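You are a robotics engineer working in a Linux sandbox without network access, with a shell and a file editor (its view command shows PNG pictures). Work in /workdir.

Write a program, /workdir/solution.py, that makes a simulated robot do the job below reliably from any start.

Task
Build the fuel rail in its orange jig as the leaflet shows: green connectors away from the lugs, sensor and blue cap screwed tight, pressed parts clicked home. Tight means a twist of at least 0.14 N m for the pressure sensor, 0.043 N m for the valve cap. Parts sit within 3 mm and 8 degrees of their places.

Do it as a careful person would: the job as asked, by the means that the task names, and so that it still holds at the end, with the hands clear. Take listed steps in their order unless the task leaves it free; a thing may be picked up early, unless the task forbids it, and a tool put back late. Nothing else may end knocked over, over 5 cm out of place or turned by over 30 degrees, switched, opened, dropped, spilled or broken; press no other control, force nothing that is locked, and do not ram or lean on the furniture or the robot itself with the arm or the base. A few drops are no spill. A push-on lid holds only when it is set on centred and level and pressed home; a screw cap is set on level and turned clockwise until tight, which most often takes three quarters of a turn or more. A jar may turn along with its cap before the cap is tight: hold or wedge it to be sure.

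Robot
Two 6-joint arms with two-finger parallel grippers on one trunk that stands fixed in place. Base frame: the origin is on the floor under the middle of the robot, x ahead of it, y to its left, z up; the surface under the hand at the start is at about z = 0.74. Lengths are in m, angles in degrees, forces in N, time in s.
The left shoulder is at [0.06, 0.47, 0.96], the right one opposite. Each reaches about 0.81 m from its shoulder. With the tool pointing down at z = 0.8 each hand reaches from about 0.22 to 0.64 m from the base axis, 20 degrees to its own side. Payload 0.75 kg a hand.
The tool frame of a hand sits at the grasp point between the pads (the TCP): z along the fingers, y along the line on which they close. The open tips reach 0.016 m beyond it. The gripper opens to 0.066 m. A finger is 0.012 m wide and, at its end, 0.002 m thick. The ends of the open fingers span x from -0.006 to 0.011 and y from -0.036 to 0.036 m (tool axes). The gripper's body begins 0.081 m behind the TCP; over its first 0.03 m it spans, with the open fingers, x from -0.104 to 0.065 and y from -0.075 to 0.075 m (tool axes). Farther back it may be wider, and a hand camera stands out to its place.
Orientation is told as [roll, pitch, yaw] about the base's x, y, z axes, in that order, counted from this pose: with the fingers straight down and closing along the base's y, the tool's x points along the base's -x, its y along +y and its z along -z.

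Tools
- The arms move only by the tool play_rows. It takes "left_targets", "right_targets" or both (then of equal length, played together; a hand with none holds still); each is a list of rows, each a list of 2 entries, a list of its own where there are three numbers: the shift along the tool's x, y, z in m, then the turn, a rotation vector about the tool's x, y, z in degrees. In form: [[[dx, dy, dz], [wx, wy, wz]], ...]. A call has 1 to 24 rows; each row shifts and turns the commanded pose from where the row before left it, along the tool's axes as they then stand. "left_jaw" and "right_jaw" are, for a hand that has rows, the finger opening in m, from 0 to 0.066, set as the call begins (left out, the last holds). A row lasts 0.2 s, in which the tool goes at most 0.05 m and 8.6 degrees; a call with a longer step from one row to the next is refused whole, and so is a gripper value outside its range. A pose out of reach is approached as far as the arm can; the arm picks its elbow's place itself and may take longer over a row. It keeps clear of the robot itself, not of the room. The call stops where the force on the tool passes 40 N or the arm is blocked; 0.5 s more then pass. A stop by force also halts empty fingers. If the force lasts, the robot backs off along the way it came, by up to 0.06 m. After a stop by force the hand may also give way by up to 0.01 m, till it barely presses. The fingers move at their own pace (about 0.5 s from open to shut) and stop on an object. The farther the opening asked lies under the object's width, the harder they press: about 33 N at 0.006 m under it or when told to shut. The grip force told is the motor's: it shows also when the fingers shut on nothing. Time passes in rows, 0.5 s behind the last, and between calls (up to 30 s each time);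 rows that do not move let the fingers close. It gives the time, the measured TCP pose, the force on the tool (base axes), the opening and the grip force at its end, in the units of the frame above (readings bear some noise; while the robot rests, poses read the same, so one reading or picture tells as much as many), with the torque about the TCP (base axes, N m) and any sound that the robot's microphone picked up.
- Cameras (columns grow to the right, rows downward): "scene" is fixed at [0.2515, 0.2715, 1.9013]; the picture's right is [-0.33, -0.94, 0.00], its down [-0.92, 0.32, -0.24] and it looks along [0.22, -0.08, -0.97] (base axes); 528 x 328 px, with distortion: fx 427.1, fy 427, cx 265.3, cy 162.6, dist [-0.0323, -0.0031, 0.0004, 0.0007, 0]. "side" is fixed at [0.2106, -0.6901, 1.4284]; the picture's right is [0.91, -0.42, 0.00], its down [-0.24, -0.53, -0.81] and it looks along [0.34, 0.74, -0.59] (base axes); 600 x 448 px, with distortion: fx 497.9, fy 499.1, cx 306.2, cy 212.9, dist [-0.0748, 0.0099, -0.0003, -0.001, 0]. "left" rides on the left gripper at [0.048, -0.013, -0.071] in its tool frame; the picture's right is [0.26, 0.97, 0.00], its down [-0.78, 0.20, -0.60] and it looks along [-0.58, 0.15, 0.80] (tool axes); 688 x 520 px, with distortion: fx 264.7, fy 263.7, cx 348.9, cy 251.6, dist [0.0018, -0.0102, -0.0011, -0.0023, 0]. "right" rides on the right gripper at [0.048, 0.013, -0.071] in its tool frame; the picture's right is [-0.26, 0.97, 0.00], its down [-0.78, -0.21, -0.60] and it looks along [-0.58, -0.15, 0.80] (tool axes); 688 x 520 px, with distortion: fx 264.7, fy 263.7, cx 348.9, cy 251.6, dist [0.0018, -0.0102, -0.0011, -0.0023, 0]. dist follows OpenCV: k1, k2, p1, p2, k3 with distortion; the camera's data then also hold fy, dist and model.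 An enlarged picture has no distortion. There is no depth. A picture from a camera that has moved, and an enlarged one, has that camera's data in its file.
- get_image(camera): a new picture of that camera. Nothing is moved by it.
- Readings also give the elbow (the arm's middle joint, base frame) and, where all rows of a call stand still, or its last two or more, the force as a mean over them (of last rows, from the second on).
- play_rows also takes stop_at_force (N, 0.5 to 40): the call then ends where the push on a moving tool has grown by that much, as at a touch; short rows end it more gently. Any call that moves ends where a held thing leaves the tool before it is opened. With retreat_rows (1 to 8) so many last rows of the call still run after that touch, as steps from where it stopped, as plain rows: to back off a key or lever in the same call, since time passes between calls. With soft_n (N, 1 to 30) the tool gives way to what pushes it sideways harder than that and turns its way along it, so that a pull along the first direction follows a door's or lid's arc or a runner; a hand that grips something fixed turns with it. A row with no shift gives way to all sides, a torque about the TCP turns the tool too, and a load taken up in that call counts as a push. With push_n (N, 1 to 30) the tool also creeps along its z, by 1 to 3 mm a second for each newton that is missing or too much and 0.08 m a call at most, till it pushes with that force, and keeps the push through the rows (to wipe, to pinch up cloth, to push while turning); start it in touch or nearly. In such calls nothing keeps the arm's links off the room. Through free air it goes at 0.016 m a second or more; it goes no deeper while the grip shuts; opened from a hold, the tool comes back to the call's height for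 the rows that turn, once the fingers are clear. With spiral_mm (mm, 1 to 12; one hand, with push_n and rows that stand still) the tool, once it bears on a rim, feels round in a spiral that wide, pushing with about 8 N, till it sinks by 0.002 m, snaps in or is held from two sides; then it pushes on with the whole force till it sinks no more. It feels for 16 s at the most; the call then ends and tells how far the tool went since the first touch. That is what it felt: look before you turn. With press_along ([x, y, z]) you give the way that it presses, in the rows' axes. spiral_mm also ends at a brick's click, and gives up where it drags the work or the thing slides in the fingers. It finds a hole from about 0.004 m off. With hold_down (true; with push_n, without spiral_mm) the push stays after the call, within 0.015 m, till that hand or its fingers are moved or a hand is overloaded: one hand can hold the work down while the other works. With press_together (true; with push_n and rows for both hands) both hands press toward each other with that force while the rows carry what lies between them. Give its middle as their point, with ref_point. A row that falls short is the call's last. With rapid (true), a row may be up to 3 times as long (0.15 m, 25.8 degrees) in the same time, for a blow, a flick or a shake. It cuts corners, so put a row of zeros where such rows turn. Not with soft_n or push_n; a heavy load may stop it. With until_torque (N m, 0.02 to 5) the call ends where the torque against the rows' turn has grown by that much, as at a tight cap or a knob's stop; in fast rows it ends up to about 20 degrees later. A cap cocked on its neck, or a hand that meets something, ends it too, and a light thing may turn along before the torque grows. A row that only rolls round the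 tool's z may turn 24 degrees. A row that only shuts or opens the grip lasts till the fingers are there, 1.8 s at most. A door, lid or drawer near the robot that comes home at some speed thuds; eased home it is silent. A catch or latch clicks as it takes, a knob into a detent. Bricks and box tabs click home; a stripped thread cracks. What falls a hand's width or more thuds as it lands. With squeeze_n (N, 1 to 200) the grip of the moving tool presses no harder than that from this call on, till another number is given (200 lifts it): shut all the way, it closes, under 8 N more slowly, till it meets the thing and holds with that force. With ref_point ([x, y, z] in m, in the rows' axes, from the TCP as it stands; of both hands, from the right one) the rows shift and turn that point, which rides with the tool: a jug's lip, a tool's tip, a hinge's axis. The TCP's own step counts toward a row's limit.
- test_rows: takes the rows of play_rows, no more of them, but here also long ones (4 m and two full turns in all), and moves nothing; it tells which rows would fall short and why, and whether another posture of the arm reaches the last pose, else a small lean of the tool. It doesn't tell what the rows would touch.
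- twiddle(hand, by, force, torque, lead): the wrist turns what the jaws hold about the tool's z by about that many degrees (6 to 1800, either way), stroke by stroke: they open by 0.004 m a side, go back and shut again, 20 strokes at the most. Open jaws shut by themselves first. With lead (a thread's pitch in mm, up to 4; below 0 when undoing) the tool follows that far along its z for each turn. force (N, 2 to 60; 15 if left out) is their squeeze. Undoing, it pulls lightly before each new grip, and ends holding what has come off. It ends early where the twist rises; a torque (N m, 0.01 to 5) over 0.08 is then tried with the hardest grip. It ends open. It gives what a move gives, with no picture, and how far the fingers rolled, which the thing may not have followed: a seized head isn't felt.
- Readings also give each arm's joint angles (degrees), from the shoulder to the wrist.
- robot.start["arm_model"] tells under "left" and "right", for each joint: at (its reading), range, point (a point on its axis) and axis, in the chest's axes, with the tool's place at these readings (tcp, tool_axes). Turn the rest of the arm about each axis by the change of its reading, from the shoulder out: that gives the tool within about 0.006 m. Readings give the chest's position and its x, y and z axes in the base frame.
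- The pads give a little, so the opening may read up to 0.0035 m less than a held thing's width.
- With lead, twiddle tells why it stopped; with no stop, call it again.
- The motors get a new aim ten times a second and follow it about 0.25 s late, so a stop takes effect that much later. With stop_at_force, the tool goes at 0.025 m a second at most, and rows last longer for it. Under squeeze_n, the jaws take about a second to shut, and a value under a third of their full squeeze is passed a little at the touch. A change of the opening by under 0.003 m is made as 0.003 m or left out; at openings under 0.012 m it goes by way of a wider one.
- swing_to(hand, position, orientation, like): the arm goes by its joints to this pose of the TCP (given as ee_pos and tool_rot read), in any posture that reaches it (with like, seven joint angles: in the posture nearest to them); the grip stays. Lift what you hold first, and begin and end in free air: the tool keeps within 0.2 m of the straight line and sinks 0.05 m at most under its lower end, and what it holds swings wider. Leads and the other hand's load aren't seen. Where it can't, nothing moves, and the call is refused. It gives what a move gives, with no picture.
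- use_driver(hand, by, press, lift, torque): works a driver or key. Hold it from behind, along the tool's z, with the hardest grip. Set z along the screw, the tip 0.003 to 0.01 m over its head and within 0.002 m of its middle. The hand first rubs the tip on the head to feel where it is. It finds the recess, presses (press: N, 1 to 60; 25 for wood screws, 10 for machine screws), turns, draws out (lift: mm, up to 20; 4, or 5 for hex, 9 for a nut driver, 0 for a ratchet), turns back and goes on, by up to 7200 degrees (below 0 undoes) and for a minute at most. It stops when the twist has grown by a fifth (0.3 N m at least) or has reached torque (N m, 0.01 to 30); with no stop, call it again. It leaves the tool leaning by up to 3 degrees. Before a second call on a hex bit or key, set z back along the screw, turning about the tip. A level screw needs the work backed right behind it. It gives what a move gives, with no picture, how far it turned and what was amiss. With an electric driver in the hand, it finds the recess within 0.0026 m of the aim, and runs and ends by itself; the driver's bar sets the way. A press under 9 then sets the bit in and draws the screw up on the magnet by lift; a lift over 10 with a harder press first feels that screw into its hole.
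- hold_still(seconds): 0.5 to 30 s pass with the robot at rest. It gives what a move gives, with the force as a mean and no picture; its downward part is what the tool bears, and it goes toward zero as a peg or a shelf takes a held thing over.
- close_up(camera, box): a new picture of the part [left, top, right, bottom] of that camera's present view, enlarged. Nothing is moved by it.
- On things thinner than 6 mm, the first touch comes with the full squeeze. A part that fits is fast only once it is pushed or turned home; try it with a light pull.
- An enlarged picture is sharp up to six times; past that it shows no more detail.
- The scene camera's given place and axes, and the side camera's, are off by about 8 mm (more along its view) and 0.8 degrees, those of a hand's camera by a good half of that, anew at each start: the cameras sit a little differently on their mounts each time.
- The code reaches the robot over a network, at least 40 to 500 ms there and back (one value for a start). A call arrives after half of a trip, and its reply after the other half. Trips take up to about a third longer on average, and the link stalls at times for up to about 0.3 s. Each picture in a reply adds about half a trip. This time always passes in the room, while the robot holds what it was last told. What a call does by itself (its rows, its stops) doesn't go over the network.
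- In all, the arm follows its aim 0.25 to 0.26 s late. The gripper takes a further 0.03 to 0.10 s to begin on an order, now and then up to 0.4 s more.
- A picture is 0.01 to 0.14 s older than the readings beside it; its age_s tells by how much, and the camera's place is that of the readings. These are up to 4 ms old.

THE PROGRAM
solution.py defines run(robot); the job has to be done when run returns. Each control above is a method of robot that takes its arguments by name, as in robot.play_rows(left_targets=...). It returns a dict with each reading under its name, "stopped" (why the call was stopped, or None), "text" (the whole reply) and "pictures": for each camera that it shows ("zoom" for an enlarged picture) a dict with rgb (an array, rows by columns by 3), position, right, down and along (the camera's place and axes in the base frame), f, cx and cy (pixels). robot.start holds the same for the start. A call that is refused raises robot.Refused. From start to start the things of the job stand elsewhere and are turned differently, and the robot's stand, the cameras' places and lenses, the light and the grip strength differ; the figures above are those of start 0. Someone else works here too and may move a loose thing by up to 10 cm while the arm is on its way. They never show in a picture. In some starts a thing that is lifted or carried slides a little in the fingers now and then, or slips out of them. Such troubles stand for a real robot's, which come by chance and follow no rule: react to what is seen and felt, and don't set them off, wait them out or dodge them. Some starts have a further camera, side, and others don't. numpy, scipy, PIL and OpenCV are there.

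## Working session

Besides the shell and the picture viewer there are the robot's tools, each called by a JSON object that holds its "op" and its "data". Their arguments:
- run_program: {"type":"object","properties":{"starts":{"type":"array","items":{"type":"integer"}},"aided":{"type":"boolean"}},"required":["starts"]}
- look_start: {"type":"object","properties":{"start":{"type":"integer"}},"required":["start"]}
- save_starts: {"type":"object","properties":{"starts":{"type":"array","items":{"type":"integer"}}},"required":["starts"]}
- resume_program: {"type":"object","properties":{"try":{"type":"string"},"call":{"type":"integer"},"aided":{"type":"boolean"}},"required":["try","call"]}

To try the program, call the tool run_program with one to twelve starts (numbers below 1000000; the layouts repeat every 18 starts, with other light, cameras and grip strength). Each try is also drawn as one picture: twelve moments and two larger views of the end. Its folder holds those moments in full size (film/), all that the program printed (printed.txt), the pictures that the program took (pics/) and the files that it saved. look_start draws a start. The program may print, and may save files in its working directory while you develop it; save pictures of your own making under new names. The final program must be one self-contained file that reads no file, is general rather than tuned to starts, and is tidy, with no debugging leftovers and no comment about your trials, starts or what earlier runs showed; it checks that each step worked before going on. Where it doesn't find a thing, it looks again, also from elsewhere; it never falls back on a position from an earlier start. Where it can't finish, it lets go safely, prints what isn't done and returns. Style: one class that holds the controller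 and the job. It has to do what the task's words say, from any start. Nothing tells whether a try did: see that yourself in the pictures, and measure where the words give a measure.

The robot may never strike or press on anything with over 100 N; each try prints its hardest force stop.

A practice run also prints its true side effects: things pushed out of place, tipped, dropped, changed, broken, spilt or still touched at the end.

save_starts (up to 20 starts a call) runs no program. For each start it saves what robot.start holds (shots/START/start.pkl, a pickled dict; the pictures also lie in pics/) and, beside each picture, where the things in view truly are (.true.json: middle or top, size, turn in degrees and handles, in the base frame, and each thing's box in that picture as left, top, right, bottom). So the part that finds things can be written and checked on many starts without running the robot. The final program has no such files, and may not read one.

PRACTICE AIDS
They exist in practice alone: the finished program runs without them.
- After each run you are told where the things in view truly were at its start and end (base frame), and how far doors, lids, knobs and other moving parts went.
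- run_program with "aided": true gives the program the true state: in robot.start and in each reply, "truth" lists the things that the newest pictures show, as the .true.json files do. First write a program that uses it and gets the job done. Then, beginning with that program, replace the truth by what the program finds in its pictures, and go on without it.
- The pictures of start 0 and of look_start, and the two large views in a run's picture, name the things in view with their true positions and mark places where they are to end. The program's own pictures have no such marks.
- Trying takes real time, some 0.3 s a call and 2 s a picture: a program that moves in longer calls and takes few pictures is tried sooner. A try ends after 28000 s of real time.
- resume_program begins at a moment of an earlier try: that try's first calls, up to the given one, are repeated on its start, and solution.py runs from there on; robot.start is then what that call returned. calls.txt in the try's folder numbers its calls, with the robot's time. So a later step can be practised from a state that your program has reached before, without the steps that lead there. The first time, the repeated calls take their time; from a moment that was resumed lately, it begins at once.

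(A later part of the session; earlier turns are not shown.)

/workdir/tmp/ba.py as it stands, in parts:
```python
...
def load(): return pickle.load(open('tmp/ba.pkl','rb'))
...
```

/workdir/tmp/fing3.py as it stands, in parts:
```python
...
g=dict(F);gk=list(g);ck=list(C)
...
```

```bash
cd /workdir && cat dev/rig.py dev/geo.py dev/mod0.py
```

```text
import sys,pickle,time
from kin import *
class Rig:
    def __init__(s,robot):
        s.robot=robot; s.r=robot.start; s.log=[]; s.cmd={h:readT(s.r,h) for h in SIDE}; s.n=0
    def call(s,name,tag='',**k):
        t=time.time()
        r=getattr(s.robot,name)(**k)
        if 'left_ee_pos' in r: s.r=r
        s.n+=1
        s.log.append(dict(name=name,tag=tag,args=k,r=r,last={a:b for a,b in s.r.items() if a!='pictures'},cmd={h:v.copy() for h,v in s.cmd.items()},dt=time.time()-t))
        return r
    def save(s): pickle.dump(s.log,open('log.pkl','wb'))
    def swing(s,h,T,tag=''):
        q=ik(h,T)
        if q is None: print('unreach',tag); return None
        try:
            old=s.cmd[h]; s.cmd[h]=T.copy()
            return s.call('swing_to',tag,hand=h,position=list(map(float,T[:3,3])),orientation=list(map(float,R2rpy(T[:3,:3]))),like=list(map(float,np.insert(np.degrees(q),2,0))))
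        except s.robot.Refused as e:
            s.cmd[h]=old; print('refused',tag,e); return None
    def rows(s,h,Ts,tag='',**k):
        rows=[]
        for T in Ts:
            D=inv(s.cmd[h])@T; rows.append([list(map(float,D[:3,3])),list(map(float,np.degrees(logR(D[:3,:3]))))]); s.cmd[h]=T.copy()
        return s.call('play_rows',tag,**{h+'_targets':rows},**k)
    def line(s,h,T,step=0.04,extra=0,tag='',**k):
        A=s.cmd[h];w=logR(A[:3,:3].T@T[:3,:3]);n=max(1,int(np.ceil(max(np.linalg.norm(T[:3,3]-A[:3,3])/step,np.degrees(np.linalg.norm(w))/8))))
        return s.rows(h,[T_(A[:3,:3]@rv(w*i/n),A[:3,3]+(T[:3,3]-A[:3,3])*i/n) for i in range(1,n+1)]+[T]*extra,tag,**k)
    def pic(s,c,tag=''): return s.call('get_image',tag,camera=c)['pictures'][c]
    def zoom(s,c,uv,k,tag='',size=(688,520)):
        w,h=size[0]/k,size[1]/k
        x=min(max(uv[0]-w/2,0),size[0]-w);y=min(max(uv[1]-h/2,0),size[1]-h)
        return s.call('close_up',tag,camera=c,box=[x,y,x+w,y+h])['pictures']['zoom']
def pose(p,rpy): return T_(rpy2R(rpy),p)
CAM={'left':np.array([0.048,-0.013,-0.071]),'right':np.array([0.048,0.013,-0.071])}
def lookpose(h,P,dist,rpy,d=None):
    R=rpy2R(rpy)
    d=np.array([-0.2,0.05*-SIDE[h],0.98]) if d is None else np.array(d)
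    d=d/np.linalg.norm(d)
    return T_(R,np.array(P)-R@(CAM[h]+d*dist))
def look(g,h,P,dist,rpy,zooms,tag):
    if g.swing(h,lookpose(h,P,dist,rpy),tag) is None: return
    p=g.pic(h,tag)
    for Q,k in zooms: g.zoom(h,proj(p,np.array(Q)),k,tag)
import cv2
from types import SimpleNamespace as NS
from scipy.spatial import ConvexHull
from kin import *
MM=1e-3
COUNTS={'memo':None,'i':0}
def count(x):
    m=COUNTS['memo']
    if m is None: return x
    i=COUNTS['i'];COUNTS['i']+=1
    if i>=len(m): m.append(x)
    return m[i]
def unit(v): return v/np.maximum(np.linalg.norm(v,axis=-1,keepdims=True),1e-12)
def solid(points,paint,step=3.0,floor=False):
    P=np.array(points,float); H=ConvexHull(P,qhull_options='Qt')
    E=[]; mid=P[H.simplices].mean(1)
    for a,nb in enumerate(H.neighbors):
        for k,b in enumerate(nb):
            if b>a and H.equations[a,:3]@H.equations[b,:3]<0.999:
                i,j=sorted(np.delete(H.simplices[a],k)); E.append((i,j,a,b))
    rows=[]
    for i,j,a,b in sorted(E):
        t=P[j]-P[i]; n=count(int(np.linalg.norm(t)/step+0.5)); t=unit(t)
        if not floor and max(P[i,2],P[j,2])<P[:,2].min()+1e-6: continue
        d=[unit((mid[f]-P[i])-t*((mid[f]-P[i])@t)) for f in (a,b)]
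        for s in (np.arange(n)+0.5)/max(n,1):
            rows.append(np.r_[(P[i]+s*(P[j]-P[i]))*MM,t,H.equations[a,:3],H.equations[b,:3],d[0],d[1],paint,paint])
    eq=np.unique(np.round(H.equations,6),axis=0)*[1,1,1,MM]
    return NS(creases=rows,planes=[eq],cones=[],bands=[])
def turned(profile,at=(0,0),step=3.0,hide=True):
    pr=np.array([p[:2] for p in profile],float); paint=[]
    for p in profile: paint.append(p[2] if len(p)>2 else paint[-1])
    d=unit(np.diff(pr,axis=0)); rows=[];bands=[]
    for k in range(1,len(pr)-1):
        r,z=pr[k]; n=count(max(10,int(2*np.pi*r/step)))
        for a in (np.arange(n)+0.37*k)*2*np.pi/n:
            c,s=np.cos(a),np.sin(a); up=lambda v:(v[0]*c,v[0]*s,v[1])
            rows.append(np.r_[(at[0]+r*c)*MM,(at[1]+r*s)*MM,z*MM,-s,c,0,up((d[k-1,1],-d[k-1,0])),up((d[k,1],-d[k,0])),up(-d[k-1]),up(d[k]),paint[k-1],paint[k]])
    for k in range(len(d)):
        n=count(int(np.linalg.norm(pr[k+1]-pr[k])/step*1.5+0.3))
        if d[k,1]>0.3:
            for s in (np.arange(n)+0.5)/max(n,1): bands.append(np.r_[np.r_[at,pr[k]+s*(pr[k+1]-pr[k])]*MM,d[k],paint[k]])
    cones=[np.r_[at,pr[k],pr[k+1]-pr[k]]*MM for k in range(len(d))] if hide else []
    return NS(creases=rows,planes=[],cones=cones,bands=bands)
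def block(x0,x1,y0,y1,z0,z1,c=0.0,top=None):
    top=c if top is None else top
    P=[]
    for x,sx in ((x0,1),(x1,-1)):
        for y,sy in ((y0,1),(y1,-1)):
            for z in (z0,z1-top): P+=[(x+sx*c,y,z),(x,y+sy*c,z)] if c else [(x,y,z)]
            if top: P.append((x+sx*max(c,top),y+sy*max(c,top),z1))
    return P
def rounded(hx,hy,r,z0,z1,x=0,y=0):
    return [(x+sx*(hx-r+r*np.cos(a)),y+sy*(hy-r+r*np.sin(a)),z) for sx in(1,-1) for sy in(1,-1) for a in np.radians([0,30,60,90]) for z in(z0,z1)]
def hexagon(flats,z0,z1,x=0,y=0,phase=0):
    return [(x+flats/3**.5*np.cos(a),y+flats/3**.5*np.sin(a),z) for a in np.radians(np.arange(6)*60+phase) for z in(z0,z1)]
def shape(*pieces):
    cat=lambda k,w:np.array([r for p in pieces for r in getattr(p,k)]).reshape(-1,w)
    planes=[e for p in pieces for e in p.planes]
    return NS(creases=cat('creases',20),bands=cat('bands',7),cones=cat('cones',6),planes=np.vstack(planes+[np.zeros((0,4))]),first=np.cumsum([0]+[len(e) for e in planes])[:-1])
def hidden(sh,P,eye):
    D=eye-P; out=np.zeros(len(P),bool)
    if len(sh.planes):
        h=P@sh.planes[:,:3].T+sh.planes[:,3]; v=D@sh.planes[:,:3].T
        t=-h/np.where(np.abs(v)<1e-12,1e-12,v)
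        t0=np.maximum.reduceat(np.where(v<-1e-12,t,0),sh.first,1); t1=np.minimum.reduceat(np.where(v<-1e-12,1,t),sh.first,1)
        out|=(np.maximum(t0,0)<np.minimum(t1,1)).any(1)
    if len(sh.cones):
        x,y,r,z,dr,dz=sh.cones.T
        Dz=np.where(np.abs(D[:,2:])<1e-7,1e-7,D[:,2:]); t0=(z-P[:,2:])/Dz; dt=dz/Dz
        ax,ay=P[:,:1]+t0*D[:,:1]-x,P[:,1:2]+t0*D[:,1:2]-y; bx,by=dt*D[:,:1],dt*D[:,1:2]
        a=bx*bx+by*by-dr*dr; b=ax*bx+ay*by-r*dr; c=ax*ax+ay*ay-r*r
        disc=b*b-a*c; root=np.sqrt(np.maximum(disc,0)); a=np.where(np.abs(a)<1e-18,1e-18,a)
        for s in ((-b+root)/a,(-b-root)/a):
            t=t0+s*dt; out|=((disc>0)&(s>=0)&(s<=1)&(t>0)&(t<1)).any(1)
    return out
def outline(sh,eye,keep=None):
    """point, tangent, direction across, paint before, paint after (-1: whatever lies behind)"""
    c=sh.creases; P=c[:,:3]; v=unit(eye-P)
    f1=(c[:,6:9]*v).sum(1)>0.02; f2=(c[:,9:12]*v).sum(1)>0.02
    across=c[:,15:18]*f2[:,None]-c[:,12:15]*f1[:,None]; across[f2&~f1]*=-1
    A=np.c_[P,c[:,3:6],across,np.where(f1,c[:,18],c[:,19]),np.where(f1&f2,c[:,19],-1),unit(c[:,6:9]+c[:,9:12])]
    ok=f1|f2; parts=[A]; oks=[ok]
    if len(sh.bands):
        x,y,r,z,dr,dz,paint=sh.bands.T
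        k=(r-dr/dz*(z-eye[2]))/np.hypot(eye[0]-x,eye[1]-y); base=np.arctan2(eye[1]-y,eye[0]-x)
        for s in (1,-1):
            a=base+s*np.arccos(np.clip(k,-1,1)); co,si=np.cos(a),np.sin(a); n=np.c_[dz*co,dz*si,-dr]
            parts.append(np.c_[x+r*co,y+r*si,z,dr*co,dr*si,dz,n,paint,-np.ones(len(x)),n]); oks.append(np.abs(k)<0.97)
    A=np.vstack(parts)
    if keep is not None: return A[keep]
    idx=np.flatnonzero(np.concatenate(oks))
    idx=idx[~hidden(sh,A[idx,:3]+A[idx,11:14]*0.00025,eye)]
    return A[idx],idx
def feat(p):
    if 'feat' not in p:
        x=np.log(cv2.GaussianBlur(p['rgb'].astype(np.float32),(0,0),0.8)+20)
        p['feat']=np.dstack([x.mean(2),(x[...,0]-x[...,1]),(x[...,0]+x[...,1])/2-x[...,2]]).astype(np.float32)
    return p['feat']
def peaks(p,uv,n,R,g0=0.02):
    t=np.arange(-R-2,R+3,dtype=np.float32); tang=np.c_[-n[:,1],n[:,0]]; prof=0
    for s in (-2,0,2):
        q=(uv[:,None]+n[:,None]*t[:,None]+tang[:,None]*s).astype(np.float32)
        prof=prof+cv2.remap(feat(p),q[...,0],q[...,1],cv2.INTER_LINEAR,borderMode=cv2.BORDER_REPLICATE)/3
    g=np.linalg.norm(prof[:,2:]-prof[:,:-2],axis=2)/2
    a,b,c=g[:,:-2],g[:,1:-1],g[:,2:]
    top=(b>=a)&(b>c); pos=t[2:-2]+np.where(top,0.5*(a-c)/np.minimum(a-2*b+c,-1e-9),0)
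    return pos,top*b*b/(b*b+g0*g0)
def pix(p,Tc,A):
    uv=proj(p,A[:,:3],Tc); t=unit(proj(p,A[:,:3]+A[:,3:6]*1e-4,Tc)-uv); n=np.c_[t[:,1],-t[:,0]]
    s=np.sign(((proj(p,A[:,:3]+A[:,6:9]*1e-4,Tc)-uv)*n).sum(1)+1e-15)
    return uv,n*s[:,None]
def inview(p,Tc,P,m=3):
    h,w=p['rgb'].shape[:2]; d=(P-Tc[:3,3])@Tc[:3,:3]
    uv=proj(p,P,Tc)
    return (d[:,2]>0.02)&(np.hypot(d[:,0],d[:,1])<1.8*d[:,2])&(uv[:,0]>m)&(uv[:,0]<w-m)&(uv[:,1]>m)&(uv[:,1]<h-m)
def draw(img,p,Tc,sh,col=(0,255,255),k=1):
    A,_=outline(sh,Tc[:3,3]); A=A[inview(p,Tc,A[:,:3])]
    if not len(A): return
    uv,n=pix(p,Tc,A); t=np.c_[-n[:,1],n[:,0]]*1.5; uv=(uv+0.5)*k-0.5
    for a,b in zip(uv-t,uv+t): cv2.line(img,tuple(np.round(a*16).astype(int)),tuple(np.round(b*16).astype(int)),col,1,cv2.LINE_AA,4)
def delta(x): return T_(rv(x[3:6]),x[:3])
def chamfer(p,thr=0.02):
    if 'dt' not in p:
        f=feat(p); gx=cv2.Sobel(f,-1,1,0)/8; gy=cv2.Sobel(f,-1,0,1)/8
        k=(gx*gx+gy*gy).argmax(2)[...,None]; gx=np.take_along_axis(gx,k,2)[...,0]; gy=np.take_along_axis(gy,k,2)[...,0]
        e=cv2.Canny((gx*1e4).astype(np.int16),(gy*1e4).astype(np.int16),thr*0.6e4,thr*1e4,L2gradient=True)>0
        a=np.arctan2(gy,gx)*8/np.pi
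        p['dt']=np.stack([cv2.distanceTransform((~(e&(np.abs((a-b+4)%8-4)<0.9))).astype(np.uint8),cv2.DIST_L2,3) for b in range(8)])
    return p['dt']
def cem(p,Tc,A,sig,caps=(20,14,10,7,5,4,3),n=1500,seed=0):
    rng=np.random.default_rng(seed); dt=chamfer(p); h,w=dt.shape[1:]
    uv,nn=pix(p,Tc,A); b=np.round(np.arctan2(nn[:,1],nn[:,0])*8/np.pi).astype(int)%8
    J=np.stack([(proj(p,A[:,:3],Tc@delta(d*1e-5))-uv)/1e-5 for d in np.eye(6)])
    X=rng.normal(size=(n*4,6))*sig
    for cap in caps:
        q=uv+np.tensordot(X,J,1); u=np.clip(q[...,0]+.5,0,w-1).astype(int); v=np.clip(q[...,1]+.5,0,h-1).astype(int)
        c=np.minimum(dt[b,v,u],cap).mean(1)/cap+0.002*((X/sig)**2).sum(1)
        E=X[np.argsort(c)[:40]]; best=E[0]
        X=np.vstack([E,E[rng.integers(0,20,n)]+rng.multivariate_normal(np.zeros(6),np.cov(E.T),n)*0.6])
    return Tc@delta(best),c.min()
from geo import *
METAL,ORANGE,CREAM,WHITE,BRASS,BLACK,GREEN,BLUE,RED,YELLOW,AMBER=range(11)
G=dict(po=7,px=215,py=49,pz=8,pr=7,bx=206.5,by=40,bz=13,
 top=22,ch=2.5,mw=18,md=22,lx=94,lw=14,ly0=-14,ly1=39,nx=166,nw=18,nd=22,cw=12,cy0=13.5,cy1=21.5,cz0=30,cz1=38,cy2=17,
 sx0=191,sx1=199,sx2=195,sw=17,sz0=30,sz1=38,
 hx=120,hy=26,hz=6,hr=6,hbx=112,hby=17,kx=103,ky=15,kz=20,kr=3,hp=58,hR=7.3,hR1=6.3,hR2=6.3,hR3=6.3,hR4=7,
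 rw=12,rh=16,rc=3,cp=47,cp2=141,cr=10.5,cz=28,ci=8.2,cb=7,sr=11,sZ=28,si=7,sb=5.7,dr=9.5,dZ=27,di=7.3,db=6,dx=94,
 lgw=12,lgy=39,lgz=10,lgh=27,lgr=6,lgx=94,ix=178,ir=4,iz=58,ibz=42,ibr=5.5,vf=12,vz=25,vr=3.8,vt=35,vx=94)
def jig(g,st=4):
    g=NS(**g); P=[solid(rounded(g.px,g.py,g.pr,0,g.pz,0,g.po),CREAM,st*2,floor=False)]
    P.append(solid(block(-g.mw,g.mw,-g.md,g.md,g.pz,g.top,g.ch),ORANGE,st,True))
    for s in (1,-1):
        P.append(solid(block(s*g.lx-g.lw,s*g.lx+g.lw,g.ly0,g.ly1,g.pz,g.top,g.ch),ORANGE,st,True))
        P.append(solid(block(s*g.nx-g.nw,s*g.nx+g.nw,-g.nd,g.nd,g.pz,g.top,g.ch),ORANGE,st,True))
        for t in (1,-1):
            P.append(solid([(s*g.nx+x,t*y,z) for x in(-g.cw,g.cw) for y,z in((g.cy0,g.top),(g.cy1,g.top),(g.cy1,g.cz1),(g.cy2,g.cz1),(g.cy0,g.cz0))],ORANGE,st))
        P.append(solid([(s*x,y,z) for y in(-g.sw,g.sw) for x,z in((g.sx0,g.pz),(g.sx1,g.pz),(g.sx1,g.sz1),(g.sx2,g.sz1),(g.sx0,g.sz0))],ORANGE,st,True))
    return shape(*P)
def holder(g,left,st=4):
    g=NS(**g); rr=[g.hR]*4 if left else [g.hR4,g.hR3,g.hR2,g.hR1]
    return shape(solid(rounded(g.hy,g.hx,g.hr,0,g.hz),CREAM,st*2),solid(rounded(g.ky,g.kx,g.kr,g.hz,g.kz),WHITE,st*2),
        *[turned([(r+1,g.kz,WHITE),(r,g.kz),(r-0.1,g.kz-1)],(0,(k-1.5)*g.hp),2,False) for k,r in enumerate(rr)])
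def rail(g,st=3):
    g=NS(**g)
    def cup(x,r,z,i,b): return turned([(r+1,g.rh,METAL),(r,g.rh),(r,z-0.6),(r-0.6,z),(i,z),(b,z-(i-b)),(b,g.rh)],(x,0),st)
    P=[solid(block(-190,190,-g.rw,g.rw,0,g.rh,g.rc),METAL,st*2)]
    P+=[cup(x,g.cr,g.cz,g.ci,g.cb) for x in(-g.cp2,-g.cp,g.cp,g.cp2)]+[cup(0,g.sr,g.sZ,g.si,g.sb),cup(g.dx,g.dr,g.dZ,g.di,g.db)]
    for s in(1,-1):
        P+=[solid(rounded(g.lgw,(g.lgy-5)/2,3,0,g.lgz,s*g.lgx,(g.lgy+5)/2),METAL,st),turned([(g.lgr+1,g.lgz,METAL),(g.lgr,g.lgz),(g.lgr-1,g.lgz-1),(g.lgr-1,g.lgz-2)],(s*g.lgx,g.lgh),st,False)]
    P.append(turned([(g.ir,g.rh,METAL),(g.ir,g.ibz-1.2),(g.ibr,g.ibz),(g.ir,g.ibz+1.2),(g.ir,g.iz-1.5),(g.ir-1,g.iz),(0,g.iz)],(g.ix,0),st))
    P+=[solid(hexagon(g.vf,g.rh,g.vz,-g.vx,0,30),BRASS,st,True),turned([(g.vr,g.vz,BRASS),(g.vr,g.vt-0.8),(g.vr-0.8,g.vt),(0,g.vt)],(-g.vx,0),st)]
    return shape(*P)
def flat(x,y,yaw,z=0.74): return T_(rot(2,np.radians(yaw)),[x,y,z])
G.update(j1=6.7,jz1=10,jo0=3.3,jo1=5.3,j2=8.5,jz2=44,j3=8.1,jz3=54,j4=4.7,jc=1.5,ka=28,kw=6,kt=6,k0=5,k1=27,kzz=31,kc=1.8,
 gR=10.2,gr=5,gH=10,gc=6,yR=7.3,yH=18,yc=1.3,uR=6.8,uH=16,uc=1,lR=7,lH=16,lc=1,
 m0=5.5,mz0=10,m1=11,mz1=13,m2=15,mz2=19,m3=16,mz3=21,m4=15,mz4=25,m5=10.5,
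 e0=5,ez0=8,ef=24,ez1=18,e1=8,ez2=20,e2=10.5,ez3=26,e3=8.5,b0=5,bz0=9,b1=9,bc=1.2)
def injector(g,st=2):
    g=NS(**g); a=np.radians(g.ka)
    box=np.array(block(-g.kt,g.kt,-g.kw,g.kw,g.k0,g.k1,g.kc))
    box=np.c_[box[:,1],-(box[:,2]*np.cos(a)+box[:,0]*np.sin(a)),g.kzz-box[:,2]*np.sin(a)+box[:,0]*np.cos(a)]
    return shape(turned([(0,0,METAL),(g.j1-g.jc,0),(g.j1,g.jc),(g.j1,g.jo0,BLUE),(g.j1+0.01,g.jo1,METAL),(g.j1,g.jz1,BLACK),(g.j2,g.jz1),(g.j2,g.jz2),(g.j3,g.jz2,METAL),(g.j3,g.jz3),(g.j4,g.jz3),(g.j4,77),(g.j4-1,78),(0,78)],step=st),solid(box,GREEN,st,True))
def ring(g,st=1.5):
    g=NS(**g); return shape(turned([(g.gr,1,AMBER),(g.gr,0),(g.gR,0),(g.gR,g.gH-0.6),(g.gR-0.6,g.gH),(g.gc,g.gH),(g.gr,g.gH-(g.gc-g.gr)),(g.gr,1)],step=st))
def cap(R,H,c,paint,st=1.5): return shape(turned([(0,0,paint),(R,0),(R,H-c),(R-c,H),(0,H)],step=st))
def damper(g,st=2):
    g=NS(**g); return shape(turned([(0,0,METAL),(g.m0,0),(g.m0,g.mz0),(g.m1,g.mz0),(g.m2,g.mz1),(g.m2,g.mz2),(g.m3,g.mz2),(g.m3,g.mz3),(g.m4,g.mz3),(g.m4,g.mz4),(g.m5,32),(0,32)],step=st))
def sensor(g,st=2):
    g=NS(**g); return shape(turned([(0,0,BRASS),(g.e0,0),(g.e0,g.ez0)],step=st),solid(hexagon(g.ef,g.ez0,g.ez1),BRASS,st,True),turned([(g.e1,g.ez1,BRASS),(g.e1,g.ez2),(g.e2,g.ez2),(g.e2,g.ez3-1),(g.e2-1,g.ez3),(g.e3,g.ez3,BLACK),(g.e3,44),(g.e3-1,45),(0,45)],step=st))
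def bush(g,st=1.5):
    g=NS(**g); return shape(turned([(0,0,BLACK),(g.b0-g.bc,0),(g.b0,g.bc),(g.b0,g.bz0),(g.b1,g.bz0),(g.b1,22),(0,22)],step=st))
def lying(c,az,half,elev=0,spin=0):
    R=rot(2,np.radians(az))@rot(1,np.radians(90-elev))@rot(2,np.radians(spin)); return T_(R,np.array(c)-R[:,2]*half*MM)
```

View /workdir/start0/pics/000_scene.png

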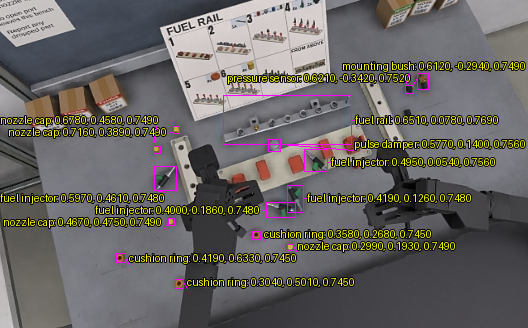

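View /workdir/start0/pics/000_side.png

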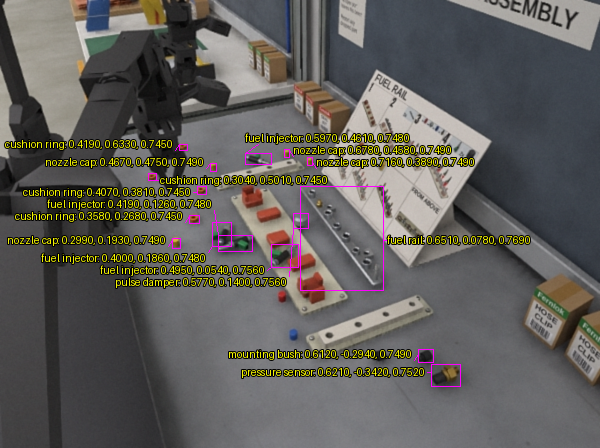

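```bash
cd /workdir && cat tmp/cal1.py tmp/cal2.py tmp/fing3.py; cat solution.py; python3 -c "
import pickle;g=pickle.load(open('tmp/ba4.pkl','rb'));print(type(g));
print(g.keys() if isinstance(g,dict) else [type(x) for x in g])"; ls runs; ls start0/pics shots/0 shots/0/pics
```

```text
import sys;sys.path.insert(0,'dev')
from mod0 import *
import pickle
np.set_printoptions(precision=2,suppress=True,linewidth=200)
g=pickle.load(open('tmp/ba4.pkl','rb'))[0]; g.update(top=26,hR1=5.5,hR2=5.5,hR3=6.2,kz=20,hz=6,pz=8)
SH=[(jig(g,5),np.eye(4)),(holder(g,1,5),T_(np.eye(3),[-.29,.065,0])),(holder(g,0,5),T_(np.eye(3),[.29,.065,0]))]
def world(p,Tc):
    AA=[]
    for sh,T in SH:
        A,_=outline(sh,(inv(T)@Tc)[:3,3]); A[:,:3]+=T[:3,3]; AA.append(A)
    A=np.vstack(AA); A=A[inview(p,Tc,A[:,:3],5)]
    if not len(A): return A
    uv=proj(p,A[:,:3],Tc).astype(int); x=cv2.blur(p['rgb'],(5,5)).astype(int)
    dark=cv2.dilate(cv2.morphologyEx(((x.max(2)<85)&(np.ptp(x,axis=2)<20)).astype(np.uint8),cv2.MORPH_OPEN,np.ones((15,15))),np.ones((9,9)))
    return A[dark[uv[:,1],uv[:,0]]==0]
def refine(p,Tc,sigs):
    for sig in sigs:
        A=world(p,Tc)
        if len(A)<20: return Tc,0,np.eye(6)
        uv,n=pix(p,Tc,A);pos,sc=peaks(p,uv,n,int(3*sig)+2); ww=sc*np.exp(-pos**2/2/sig**2);W=ww.sum(1);t=(ww*pos).sum(1)/(W+1e-9);W=W/(W+.15)
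        J=np.stack([((proj(p,A[:,:3],Tc@delta(d*1e-6))-uv)*n).sum(1)/1e-6 for d in np.eye(6)],1)
        H=J.T@(J*W[:,None])/sig**2; Tc=Tc@delta(np.linalg.solve(H+np.diag(1/np.array([.01]*3+[.05]*3)**2),J.T@(W*t)/sig**2))
    return Tc,W[A[:,10]<0].mean(),H
out={}
for s,j0 in ((0,(.505,.1)),(3,(.465,-.15)),(8,(.46,.035)),(12,(.44,-.11))):
    L=pickle.load(open(f'runs/006_start{s}/log.pkl','rb')); Tj=flat(*j0,-90)
    p=[e for e in L if e['tag']=='fixed'][0 if s!=12 else 1]['r']['pictures']; p=list(p.values())[0]
    Tc=inv(Tj)@camT(p); A=world(p,Tc); Tc,c=cem(p,Tc,A[A[:,10]<0][::3],np.array([.03]*3+[.01]*3),caps=(15,12,10,8,6,5,4,3,3,2,2)); Tj=camT(p)@inv(Tc); Tj=flat(*Tj[:2,3],-90); print(s,Tj[:3,3],c)
    for h in SIDE:
        D=np.eye(4);res=[]
        for i,e in enumerate(L):
            if e['tag']=='cal' and e['name']=='get_image' and e['args']['camera']==h:
                p=e['r']['pictures'][h]; best=None
                for seed in range(2):
                    Tc=inv(Tj)@camT(p)@D
                    for sc in (1,0.4):
                        A=world(p,Tc); A=A[A[:,10]<0]; A=A[::max(1,len(A)//200)]
                        if len(A)<40: break
                        Tc,c=cem(p,Tc,A,np.array([.01]*3+[.035]*3)*sc,caps=np.array((25,20,15,12,10,8,6,5,4,3))[0 if sc==1 else 4:],n=600,seed=seed)
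                    Tc,q,H=refine(p,Tc,(2,1.5,1,1,.7,.7))
                    if best is None or q>best[1]: best=(Tc,q,H)
                    if q>0.65: break
                Tc,q,H=best
                if q>0.62: D=inv(camT(p))@Tj@Tc
                print('%.2f'%q,end=' ')
                res.append((Tc,q,H,camT(p),e['last'],L[i-2]['last'],e['cmd'][h])); p.pop('dt',0);p.pop('feat',0)
        print(); out[s,h]=(Tj,res)
pickle.dump(out,open('tmp/cal1.pkl','wb'))
import sys;sys.path.insert(0,'dev')
from mod0 import *
import pickle
np.set_printoptions(precision=2,suppress=True,linewidth=200)
out=pickle.load(open('tmp/cal1.pkl','rb')); C=pickle.load(open('tmp/fing3.pkl','rb'))[1]
def grav(h,q):
    T,ax,pt=fk(h,q,True); e,w=pt[2],pt[3]; tau=np.zeros(6)
    for k,m,c in((1,0.8,(pt[1]+e)/2*0.6+e*0.4),(2,0.7,(e+w)/2),(5,0.6,w+T[:3,2]*0.08-T[:3,0]*0.015)):
        for j in range(k+1): tau[j]+=ax[j]@np.cross(c-pt[j],[0,0,-9.81*m])
    return tau
def data(s,h):
    Tj,res=out[s,h];D=[]
    for Tc,qq,H,Tr,r,r0,cmd in res:
        if qq<0.74: continue
        q=readq(r,h);Tt=Tj@Tc@inv(C[s,h]);F=fk(h,q)
        e=np.r_[Tt[:3,3]-F[:3,3],logR(Tt[:3,:3]@F[:3,:3].T)]
        D.append(NS(q=q,F=F,e=e,J=jac(h,q),tau=grav(h,q),dq=ik(h,cmd)-q,Tj=Tj,sd=np.sqrt(np.diag(np.linalg.inv(H))),m=r[h+'_wrist_force'],mt=r[h+'_torque']))
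    return D
def cols(d,terms):
    R=d.F[:3,:3];Z=np.zeros((3,3));r=d.F[:3,3]-d.Tj[:3,3];c=[];p=[]
    def add(M,s): c.append(M);p.extend(np.broadcast_to(s,M.shape[1]))
    add(np.array([[1,0,0,0,0,0],[0,1,0,0,0,0],[-r[1],r[0],0,0,0,1]]).T,[.02,.02,1e-5])
    if 'off' in terms: add(d.J,.05)
    if 'toolR' in terms: add(np.vstack([Z,R]),.08)
    if 'toolT' in terms: add(np.vstack([R,Z]),.01)
    if 'base' in terms: add(np.vstack([np.hstack([np.eye(3),np.cross(np.eye(3),d.F[:3,3]-[.06,0,.9]).T]),np.hstack([Z,np.eye(3)])]),.01)
    if 'flex' in terms: add(d.J[:,1:5]*d.tau[1:5],[.005,.005,.03,.03])
    if 'sin' in terms: add(np.hstack([d.J*np.sin(d.q),d.J*np.cos(d.q)]),.02)
    if 'lash' in terms: add(d.J*np.sign(d.dq+np.radians([0,1.25,.15,0,0,0])),.01)
    if 'glash' in terms: add(d.J[:,3:]*np.tanh(d.tau[3:]/.03),.01)
    if 'gain' in terms: add(d.J*d.q,.02)
    return np.hstack(c),np.array(p)
W=np.array([1/.0005]*3+[1/.002]*3)
def fit(D,terms):
    A=np.vstack([cols(d,terms)[0]*W[:,None] for d in D]);p=cols(D[0],terms)[1];b=np.concatenate([d.e*W for d in D])
    Hi=np.linalg.inv(A.T@A+np.diag(1/p**2));x=Hi@A.T@b;r=(b-A@x).reshape(-1,6)
    loo=np.array([np.linalg.solve(np.eye(6)-A[6*i:6*i+6]@Hi@A[6*i:6*i+6].T,r[i]) for i in range(len(D))])/W
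    return x,loo*[1000,1000,1000,57.3,57.3,57.3]
DD={k:data(*k) for k in out}
if __name__=='__main__':
  print('pnp sd',np.median([d.sd for D in DD.values() for d in D],0)*[1000,1000,1000,57.3,57.3,57.3])
  for terms in ([],['toolR','toolT'],['off'],['off','toolR','toolT'],['off','toolR','toolT','flex'],['off','toolR','toolT','flex','lash'],['off','toolR','toolT','flex','glash'],['off','toolR','toolT','flex','sin'],['off','toolR','toolT','flex','gain'],['off','toolR','toolT','flex','base'],['off','toolR','toolT','flex','lash','glash','sin']):
    print(np.sqrt(np.mean(np.vstack([fit(D,terms)[1] for D in DD.values()])**2,0)),terms)
  for k,D in DD.items():
    x,_=fit(D,['off','toolR','toolT','flex','lash','glash']);print(k,x[:2]*1000,'off',np.degrees(x[3:9]),'R',np.degrees(x[9:12]),'T',x[12:15]*1000,'flex',np.degrees(x[15:19]),'lash',np.degrees(x[19:]))
import sys;sys.path.insert(0,'dev')
from mod0 import *
import geo,pickle
np.set_printoptions(precision=2,suppress=True,linewidth=200)
V=pickle.load(open('tmp/fing.pkl','rb'))
F=dict(xa=9.1,za=16.8,xb=-0.7,zb=17.3,xa2=17.6,xb2=-13.2,t1=14,xc=5.1,zc=-6.8,xc1=9,xc2=-1.8,gap=0.2,g1=3.0,t0=1.2)
def fingers(g,w):
    g=NS(**g); P=[]
    for s in(1,-1):
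        Y=lambda z,t=0:s*(w*500+g.gap+(g.g1-g.gap)*(17-z)/39+t)
        P.append(solid([(g.xa,Y(g.za),g.za),(g.xb,Y(g.zb),g.zb),(g.xa,Y(g.za,g.t0),g.za),(g.xb,Y(g.zb,g.t0),g.zb),(g.xa2,Y(-22),-22),(g.xb2,Y(-22),-22),(g.xa2,Y(-22,g.t1),-22),(g.xb2,Y(-22,g.t1),-22)],BLACK,1.0))
        q=solid([(g.xc,Y(g.zc,-.02),g.zc),(g.xc1,Y(-22,-.02),-22),(g.xc2,Y(-22,-.02),-22),(g.xc,Y(-22,-.3),-22)],BLACK,1.0); q.planes=[]
        q.creases=[r for r in q.creases if abs(r[1]*1000-Y(r[2]*1000,-.02))<1e-3]
        for r in q.creases: r[6:9]=r[9:12]=[0,-s,0]
        P.append(q)
    return shape(*P)
C={}
for s,h,p,X,w in V: C.setdefault((s,h),X.copy())
C0={k:v.copy() for k,v in C.items()}
C=pickle.load(open('tmp/fing2.pkl','rb'))[1]
g=dict(F);gk=list(g);ck=list(C)
for it,sig in enumerate((5,4,4,3,3,2,2,1.5,1.5,1,1,1)):
    N=len(gk)+6*len(ck);H=np.zeros((N,N));b=np.zeros(N);rs=[]
    for s,h,p,X,w in V:
        if w<0.02: continue
        Tc=C[s,h];geo.COUNTS.update(memo=[],i=0);sh=fingers(g,w);A,idx=outline(sh,Tc[:3,3]);ok=inview(p,Tc,A[:,:3],5);A=A[ok];idx=idx[ok]
        uv,n=pix(p,Tc,A);pos,sc=peaks(p,uv,n,int(3*sig)+2); ww=sc*np.exp(-pos**2/2/sig**2);W=ww.sum(1);t=(ww*pos).sum(1)/(W+1e-9);W=W/(W+.15)
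        J=np.zeros((len(A),N));f=lambda P,Tc:((proj(p,P,Tc)-uv)*n).sum(1)
        for j,k in enumerate(gk):
            geo.COUNTS['i']=0;s2=fingers({**g,k:g[k]+1e-4},w)
            if s2.creases.shape==sh.creases.shape and np.abs(s2.creases[:,:3]-sh.creases[:,:3]).max()<1e-6: J[:,j]=f(s2.creases[idx,:3],Tc)/1e-4
        geo.COUNTS['memo']=None
        for a in range(6): J[:,len(gk)+6*ck.index((s,h))+a]=f(A[:,:3],Tc@delta(np.eye(6)[a]*1e-6))/1e-6
        H+=J.T@(J*W[:,None])/sig**2;b+=J.T@(W*t)/sig**2;rs.append((W*t*t).sum()/W.sum())
    pr=np.r_[np.full(len(gk),0.5),np.tile([.0004]*3+[.0008]*3,len(ck))]
    for i,k in enumerate(ck):
        D=inv(C[k])@C0[k]; b[len(gk)+6*i:][:6]+=np.r_[D[:3,3],logR(D[:3,:3])]/pr[-6:]**2
    x=np.linalg.solve(H+np.diag(1/pr**2),b)
    for j,k in enumerate(gk): g[k]+=x[j]
    for i,k in enumerate(ck): C[k]=C[k]@delta(x[len(gk)+6*i:][:6])
print(np.sqrt(np.mean(rs)),' '.join(f'{k}={v:.2f}' for k,v in g.items()))
for k in ck: print(k,C[k][:3,3]*1000,(C[k][:3,3]-C0[k][:3,3])*1000,np.degrees(logR(C[k][:3,:3]@C0[k][:3,:3].T)))
ims=[]
for i in (0,2,15,17,30,36):
    s,h,p,X,w=V[i];im=(255*(p['rgb']/255)**0.6).astype(np.uint8);draw(im,p,C[s,h],fingers(g,w));ims.append(im[:400])
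cv2.imwrite('tmp/a.png',cv2.resize(np.vstack([np.hstack(ims[:3]),np.hstack(ims[3:])]),None,fx=.85,fy=.85)[...,::-1])
pickle.dump((g,C),open('tmp/fing3.pkl','wb'))
import sys; sys.path.insert(0,'/workdir/dev')
from rig import *
import cv2
def run(robot):
    g=Rig(robot); rng=np.random.default_rng(1)
    try:
        rail=[t for t in robot.start['truth'] if t['name']=='fuel rail'][0]['centre']
        park={'right':pose([0.3,-0.62,1.05],[0,0,0]),'left':pose([0.3,0.62,1.05],[0,0,0])}
        g.swing('right',park['right']); g.swing('left',park['left'])
        for c in('scene','side'): g.pic(c,'fixed')
        for h in SIDE:
            g.swing(h,pose([0.4,-0.25*SIDE[h],0.95],[0,0,0]))
            for w in (0.066,0.045,0.024,0.012,0.066):
                g.rows(h,[g.cmd[h]]*2,**{h+'_jaw':w}); g.zoom(h,(345,230),2.2,f'finger')
            n=0
            while n<28:
                P=[0.5+rng.uniform(-.02,.02),rail[1]+rng.uniform(-.2,.2),0.76]
                R=rv(np.r_[rng.normal(size=2)*0.35,0])@rpy2R([0,0,rng.uniform(-60,60) if n%2 else rng.uniform(-180,180)])
                T=lookpose(h,P,rng.uniform(.17,.3),R2rpy(R),[-0.1,0,1]); q=ik(h,T)
                if q is None or T[2,3]<0.85 or T[0,3]>0.56 or R[2,2]>-0.7 or abs(q[5])>2.9 or abs(q[3])>1.6 or q[2]<0.35 or q[4]>2.1 or q[4]<0.2: continue
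                if g.swing(h,T,'cal') is not None: g.call('hold_still',seconds=0.5); g.pic(h,'cal'); n+=1
            g.swing(h,park[h])
        if abs(rail[0]-0.651)<0.002:
            A=pose([0.38,0.03,0.98],[0,-35,-90]); g.swing('left',A); g.rows('left',[A]*2,left_jaw=0.03)
            for yaw in (0,90,45):
                A=pose([0.38,0.03,0.98],[0,-35,-90])@T_(rot(2,np.radians(yaw)),[0,0,0]); g.swing('left',A)
                look(g,'right',A[:3,3]+[0,0.02,0.03],0.27,[0,-70,90],[(A[:3,3]+[0,0.02,0.03],1.8)],'other')
    finally: g.save()
<class 'tuple'>
[<class 'dict'>, <class 'list'>, <class 'dict'>]
002_start0
003_start0
004_start0
004_start1
004_start2
005_start0
006_start0
006_start12
006_start3
006_start8
shots/0:
pics
start.pkl

shots/0/pics:
000_left.json
000_left.png
000_left.true.json
000_right.json
000_right.png
000_right.true.json
000_scene.json
000_scene.png
000_scene.true.json
000_side.json
000_side.png
000_side.true.json

start0/pics:
000_left.json
000_left.png
000_right.json
000_right.png
000_scene.json
000_scene.png
000_side.json
000_side.png
```

```bash
cd /workdir && python3 -c "
import pickle
g=pickle.load(open('tmp/ba4.pkl','rb'))[0]
print(' '.join(f'{k}={v:.1f}' for k,v in g.items()))
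g=pickle.load(open('tmp/fing3.pkl','rb'))[0]
print(' '.join(f'{k}={v:.1f}' for k,v in g.items()))
"; ls runs/005_start0/pics | head -100; ls runs/003_start0/pics | head -50; ls pics | head; cat mont.py
```

```text
px=215.1 py=49.1 pz=7.9 pr=6.1 bx=206.5 by=40.0 bz=13.0 top=25.7 ch=2.7 mw=17.9 md=21.9 lx=93.0 lw=14.0 ly0=-11.9 ly1=41.0 nx=165.0 nw=18.0 nd=22.0 cw=12.0 cy0=12.5 cy1=22.0 cz0=34.1 cz1=38.8 cy2=15.4 sx0=190.6 sx1=200.0 sx2=193.5 sw=14.0 sz0=34.2 sz1=38.9 hx=122.3 hy=26.2 hz=5.9 hr=6.9 hbx=112.0 hby=17.0 kx=102.7 ky=15.1 kz=19.6 kr=1.4 hp=58.0 hR=7.1 hR1=5.4 hR2=3.5 hR3=4.6 hR4=6.6 rw=12.1 rh=18.0 rc=2.8 cp=46.5 cp2=139.5 cr=10.1 cz=31.9 ci=8.5 cb=6.8 sr=10.9 sZ=27.9 si=7.4 sb=6.1 dr=9.4 dZ=27.7 di=7.2 db=5.8 dx=93.0 lgw=12.0 lgy=39.2 lgz=9.6 lgh=25.1 lgr=5.2 lgx=93.0 ix=179.1 ir=4.0 iz=57.7 ibz=42.3 ibr=4.2 vf=12.9 vz=26.8 vr=3.9 vt=35.8 vx=93.0 j1=6.6 jz1=10.9 jo0=3.5 jo1=5.4 j2=8.3 jz2=44.7 j3=7.8 jz3=54.8 j4=4.7 jc=3.4 ka=23.7 kw=6.3 kt=5.7 k0=5.5 k1=27.3 kzz=33.5 kc=-0.0 gR=10.6 gr=5.2 gH=8.8 gc=5.2 yR=7.3 yH=17.5 yc=0.9 uR=7.5 uH=17.0 uc=0.3 lR=7.1 lH=15.2 lc=-0.1 m0=4.7 mz0=10.0 m1=11.0 mz1=12.9 m2=16.0 mz2=19.9 m3=16.5 mz3=19.8 m4=16.1 mz4=26.0 m5=11.9 e0=5.5 ez0=9.4 ef=24.0 ez1=18.1 e1=8.0 ez2=19.8 e2=10.4 ez3=26.9 e3=8.3 b0=4.8 bz0=8.0 b1=8.7 bc=1.2 po=9.0
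xa=9.7 za=18.3 xb=-0.3 zb=18.4 xa2=17.6 xb2=-14.5 t1=15.6 xc=4.2 zc=-3.1 xc1=8.0 xc2=-4.9 gap=0.1 g1=3.9 t0=1.6
000_left.json
000_left.png
000_right.json
000_right.png
000_scene.json
000_scene.png
000_side.json
000_side.png
003_scene.json
003_scene.png
004_zoom.json
004_zoom.png
005_zoom.json
005_zoom.png
006_zoom.json
006_zoom.png
007_zoom.json
007_zoom.png
008_zoom.json
008_zoom.png
009_zoom.json
009_zoom.png
010_zoom.json
010_zoom.png
011_zoom.json
011_zoom.png
012_zoom.json
012_zoom.png
014_zoom.json
014_zoom.png
015_zoom.json
015_zoom.png
016_side.json
016_side.png
017_zoom.json
017_zoom.png
018_zoom.json
018_zoom.png
019_zoom.json
019_zoom.png
020_zoom.json
020_zoom.png
021_zoom.json
021_zoom.png
022_zoom.json
022_zoom.png
024_zoom.json
024_zoom.png
025_zoom.json
025_zoom.png
026_zoom.json
026_zoom.png
027_zoom.json
027_zoom.png
028_zoom.json
028_zoom.png
031_left.json
031_left.png
032_zoom.json
032_zoom.png
034_left.json
034_left.png
035_zoom.json
035_zoom.png
038_left.json
038_left.png
039_zoom.json
039_zoom.png
041_left.json
041_left.png
042_zoom.json
042_zoom.png
045_left.json
045_left.png
046_zoom.json
046_zoom.png
048_left.json
048_left.png
049_zoom.json
049_zoom.png
052_left.json
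052_left.png
053_zoom.json
053_zoom.png
055_left.json
055_left.png
056_zoom.json
056_zoom.png
059_left.json
059_left.png
060_zoom.json
060_zoom.png
062_left.json
062_left.png
063_zoom.json
063_zoom.png
067_right.json
067_right.png
068_zoom.json
068_zoom.png
000_left.json
000_left.png
000_right.json
000_right.png
000_scene.json
000_scene.png
000_side.json
000_side.png
007_left.json
007_left.png
008_zoom.json
008_zoom.png
011_left.json
011_left.png
015_left.json
015_left.png
018_left.json
018_left.png
import sys
from PIL import Image
def mont(files,out,cols=2,scale=1.0):
    ims=[Image.open(f).convert('RGB') for f in files]
    w=max(i.width for i in ims);h=max(i.height for i in ims)
    rows=(len(ims)+cols-1)//cols
    M=Image.new('RGB',(w*cols,h*rows))
    for k,i in enumerate(ims): M.paste(i,((k%cols)*w,(k//cols)*h))
    if scale!=1: M=M.resize((int(M.width*scale),int(M.height*scale)),Image.LANCZOS)
    M.save(out)
if __name__=='__main__':
    mont(sys.argv[4:],sys.argv[1],int(sys.argv[2]),float(sys.argv[3]))
```

```bash
cd /workdir && python3 mont.py tmp/a.png 6 0.36 runs/005_start0/pics/*zoom.png && python3 -c "
from PIL import Image; print(Image.open('/workdir/tmp/a.png').size)"
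```

```text
(1486, 1300)
```

View /workdir/tmp/a.png

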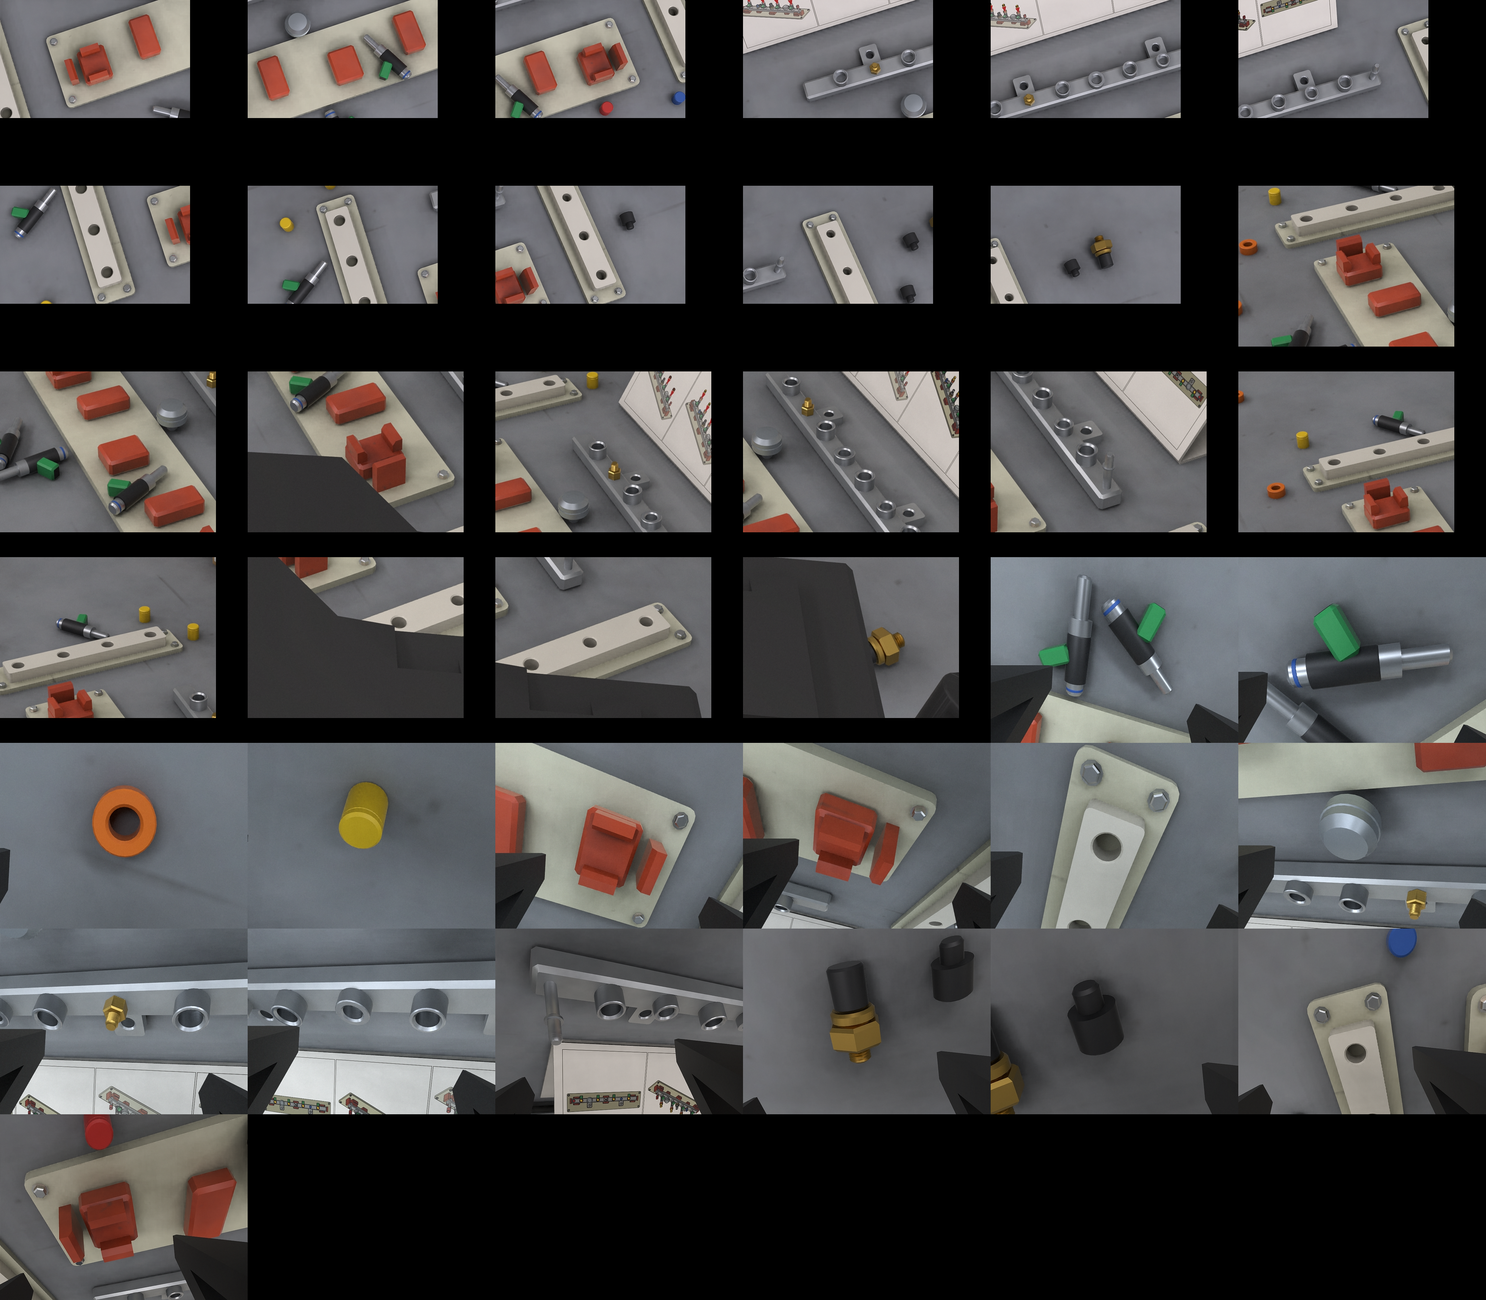

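```bash
cd /workdir && ls runs/002_start0/pics | grep png | tr '\n' ' '; ls tmp/*.png | tr '\n' ' '; python3 mont.py tmp/a.png 4 0.4 runs/002_start0/pics/*zoom.png
```

```text
000_left.png 000_right.png 000_scene.png 000_side.png 001_zoom.png 002_zoom.png 003_zoom.png 004_zoom.png 005_zoom.png 006_zoom.png 007_zoom.png 008_zoom.png 009_zoom.png 010_zoom.png 012_zoom.png 013_zoom.png tmp/a.png tmp/b.png tmp/s0.png tmp/s1.png tmp/s10.png tmp/s2.png tmp/s3.png tmp/s4.png tmp/s5.png tmp/s6.png tmp/s7.png tmp/s8.png tmp/s9.png tmp/sc0.png tmp/sc1.png tmp/sc10.png tmp/sc11.png tmp/sc12.png tmp/sc13.png tmp/sc14.png tmp/sc15.png tmp/sc16.png tmp/sc17.png tmp/sc2.png tmp/sc3.png tmp/sc4.png tmp/sc5.png tmp/sc6.png tmp/sc7.png tmp/sc8.png tmp/sc9.png tmp/z00.png tmp/z01.png tmp/z02.png tmp/z03.png tmp/z04.png tmp/z05.png tmp/z06.png tmp/z07.png tmp/z08.png tmp/z09.png tmp/z10.png tmp/z11.png tmp/z12.png tmp/z13.png tmp/z14.png 
```

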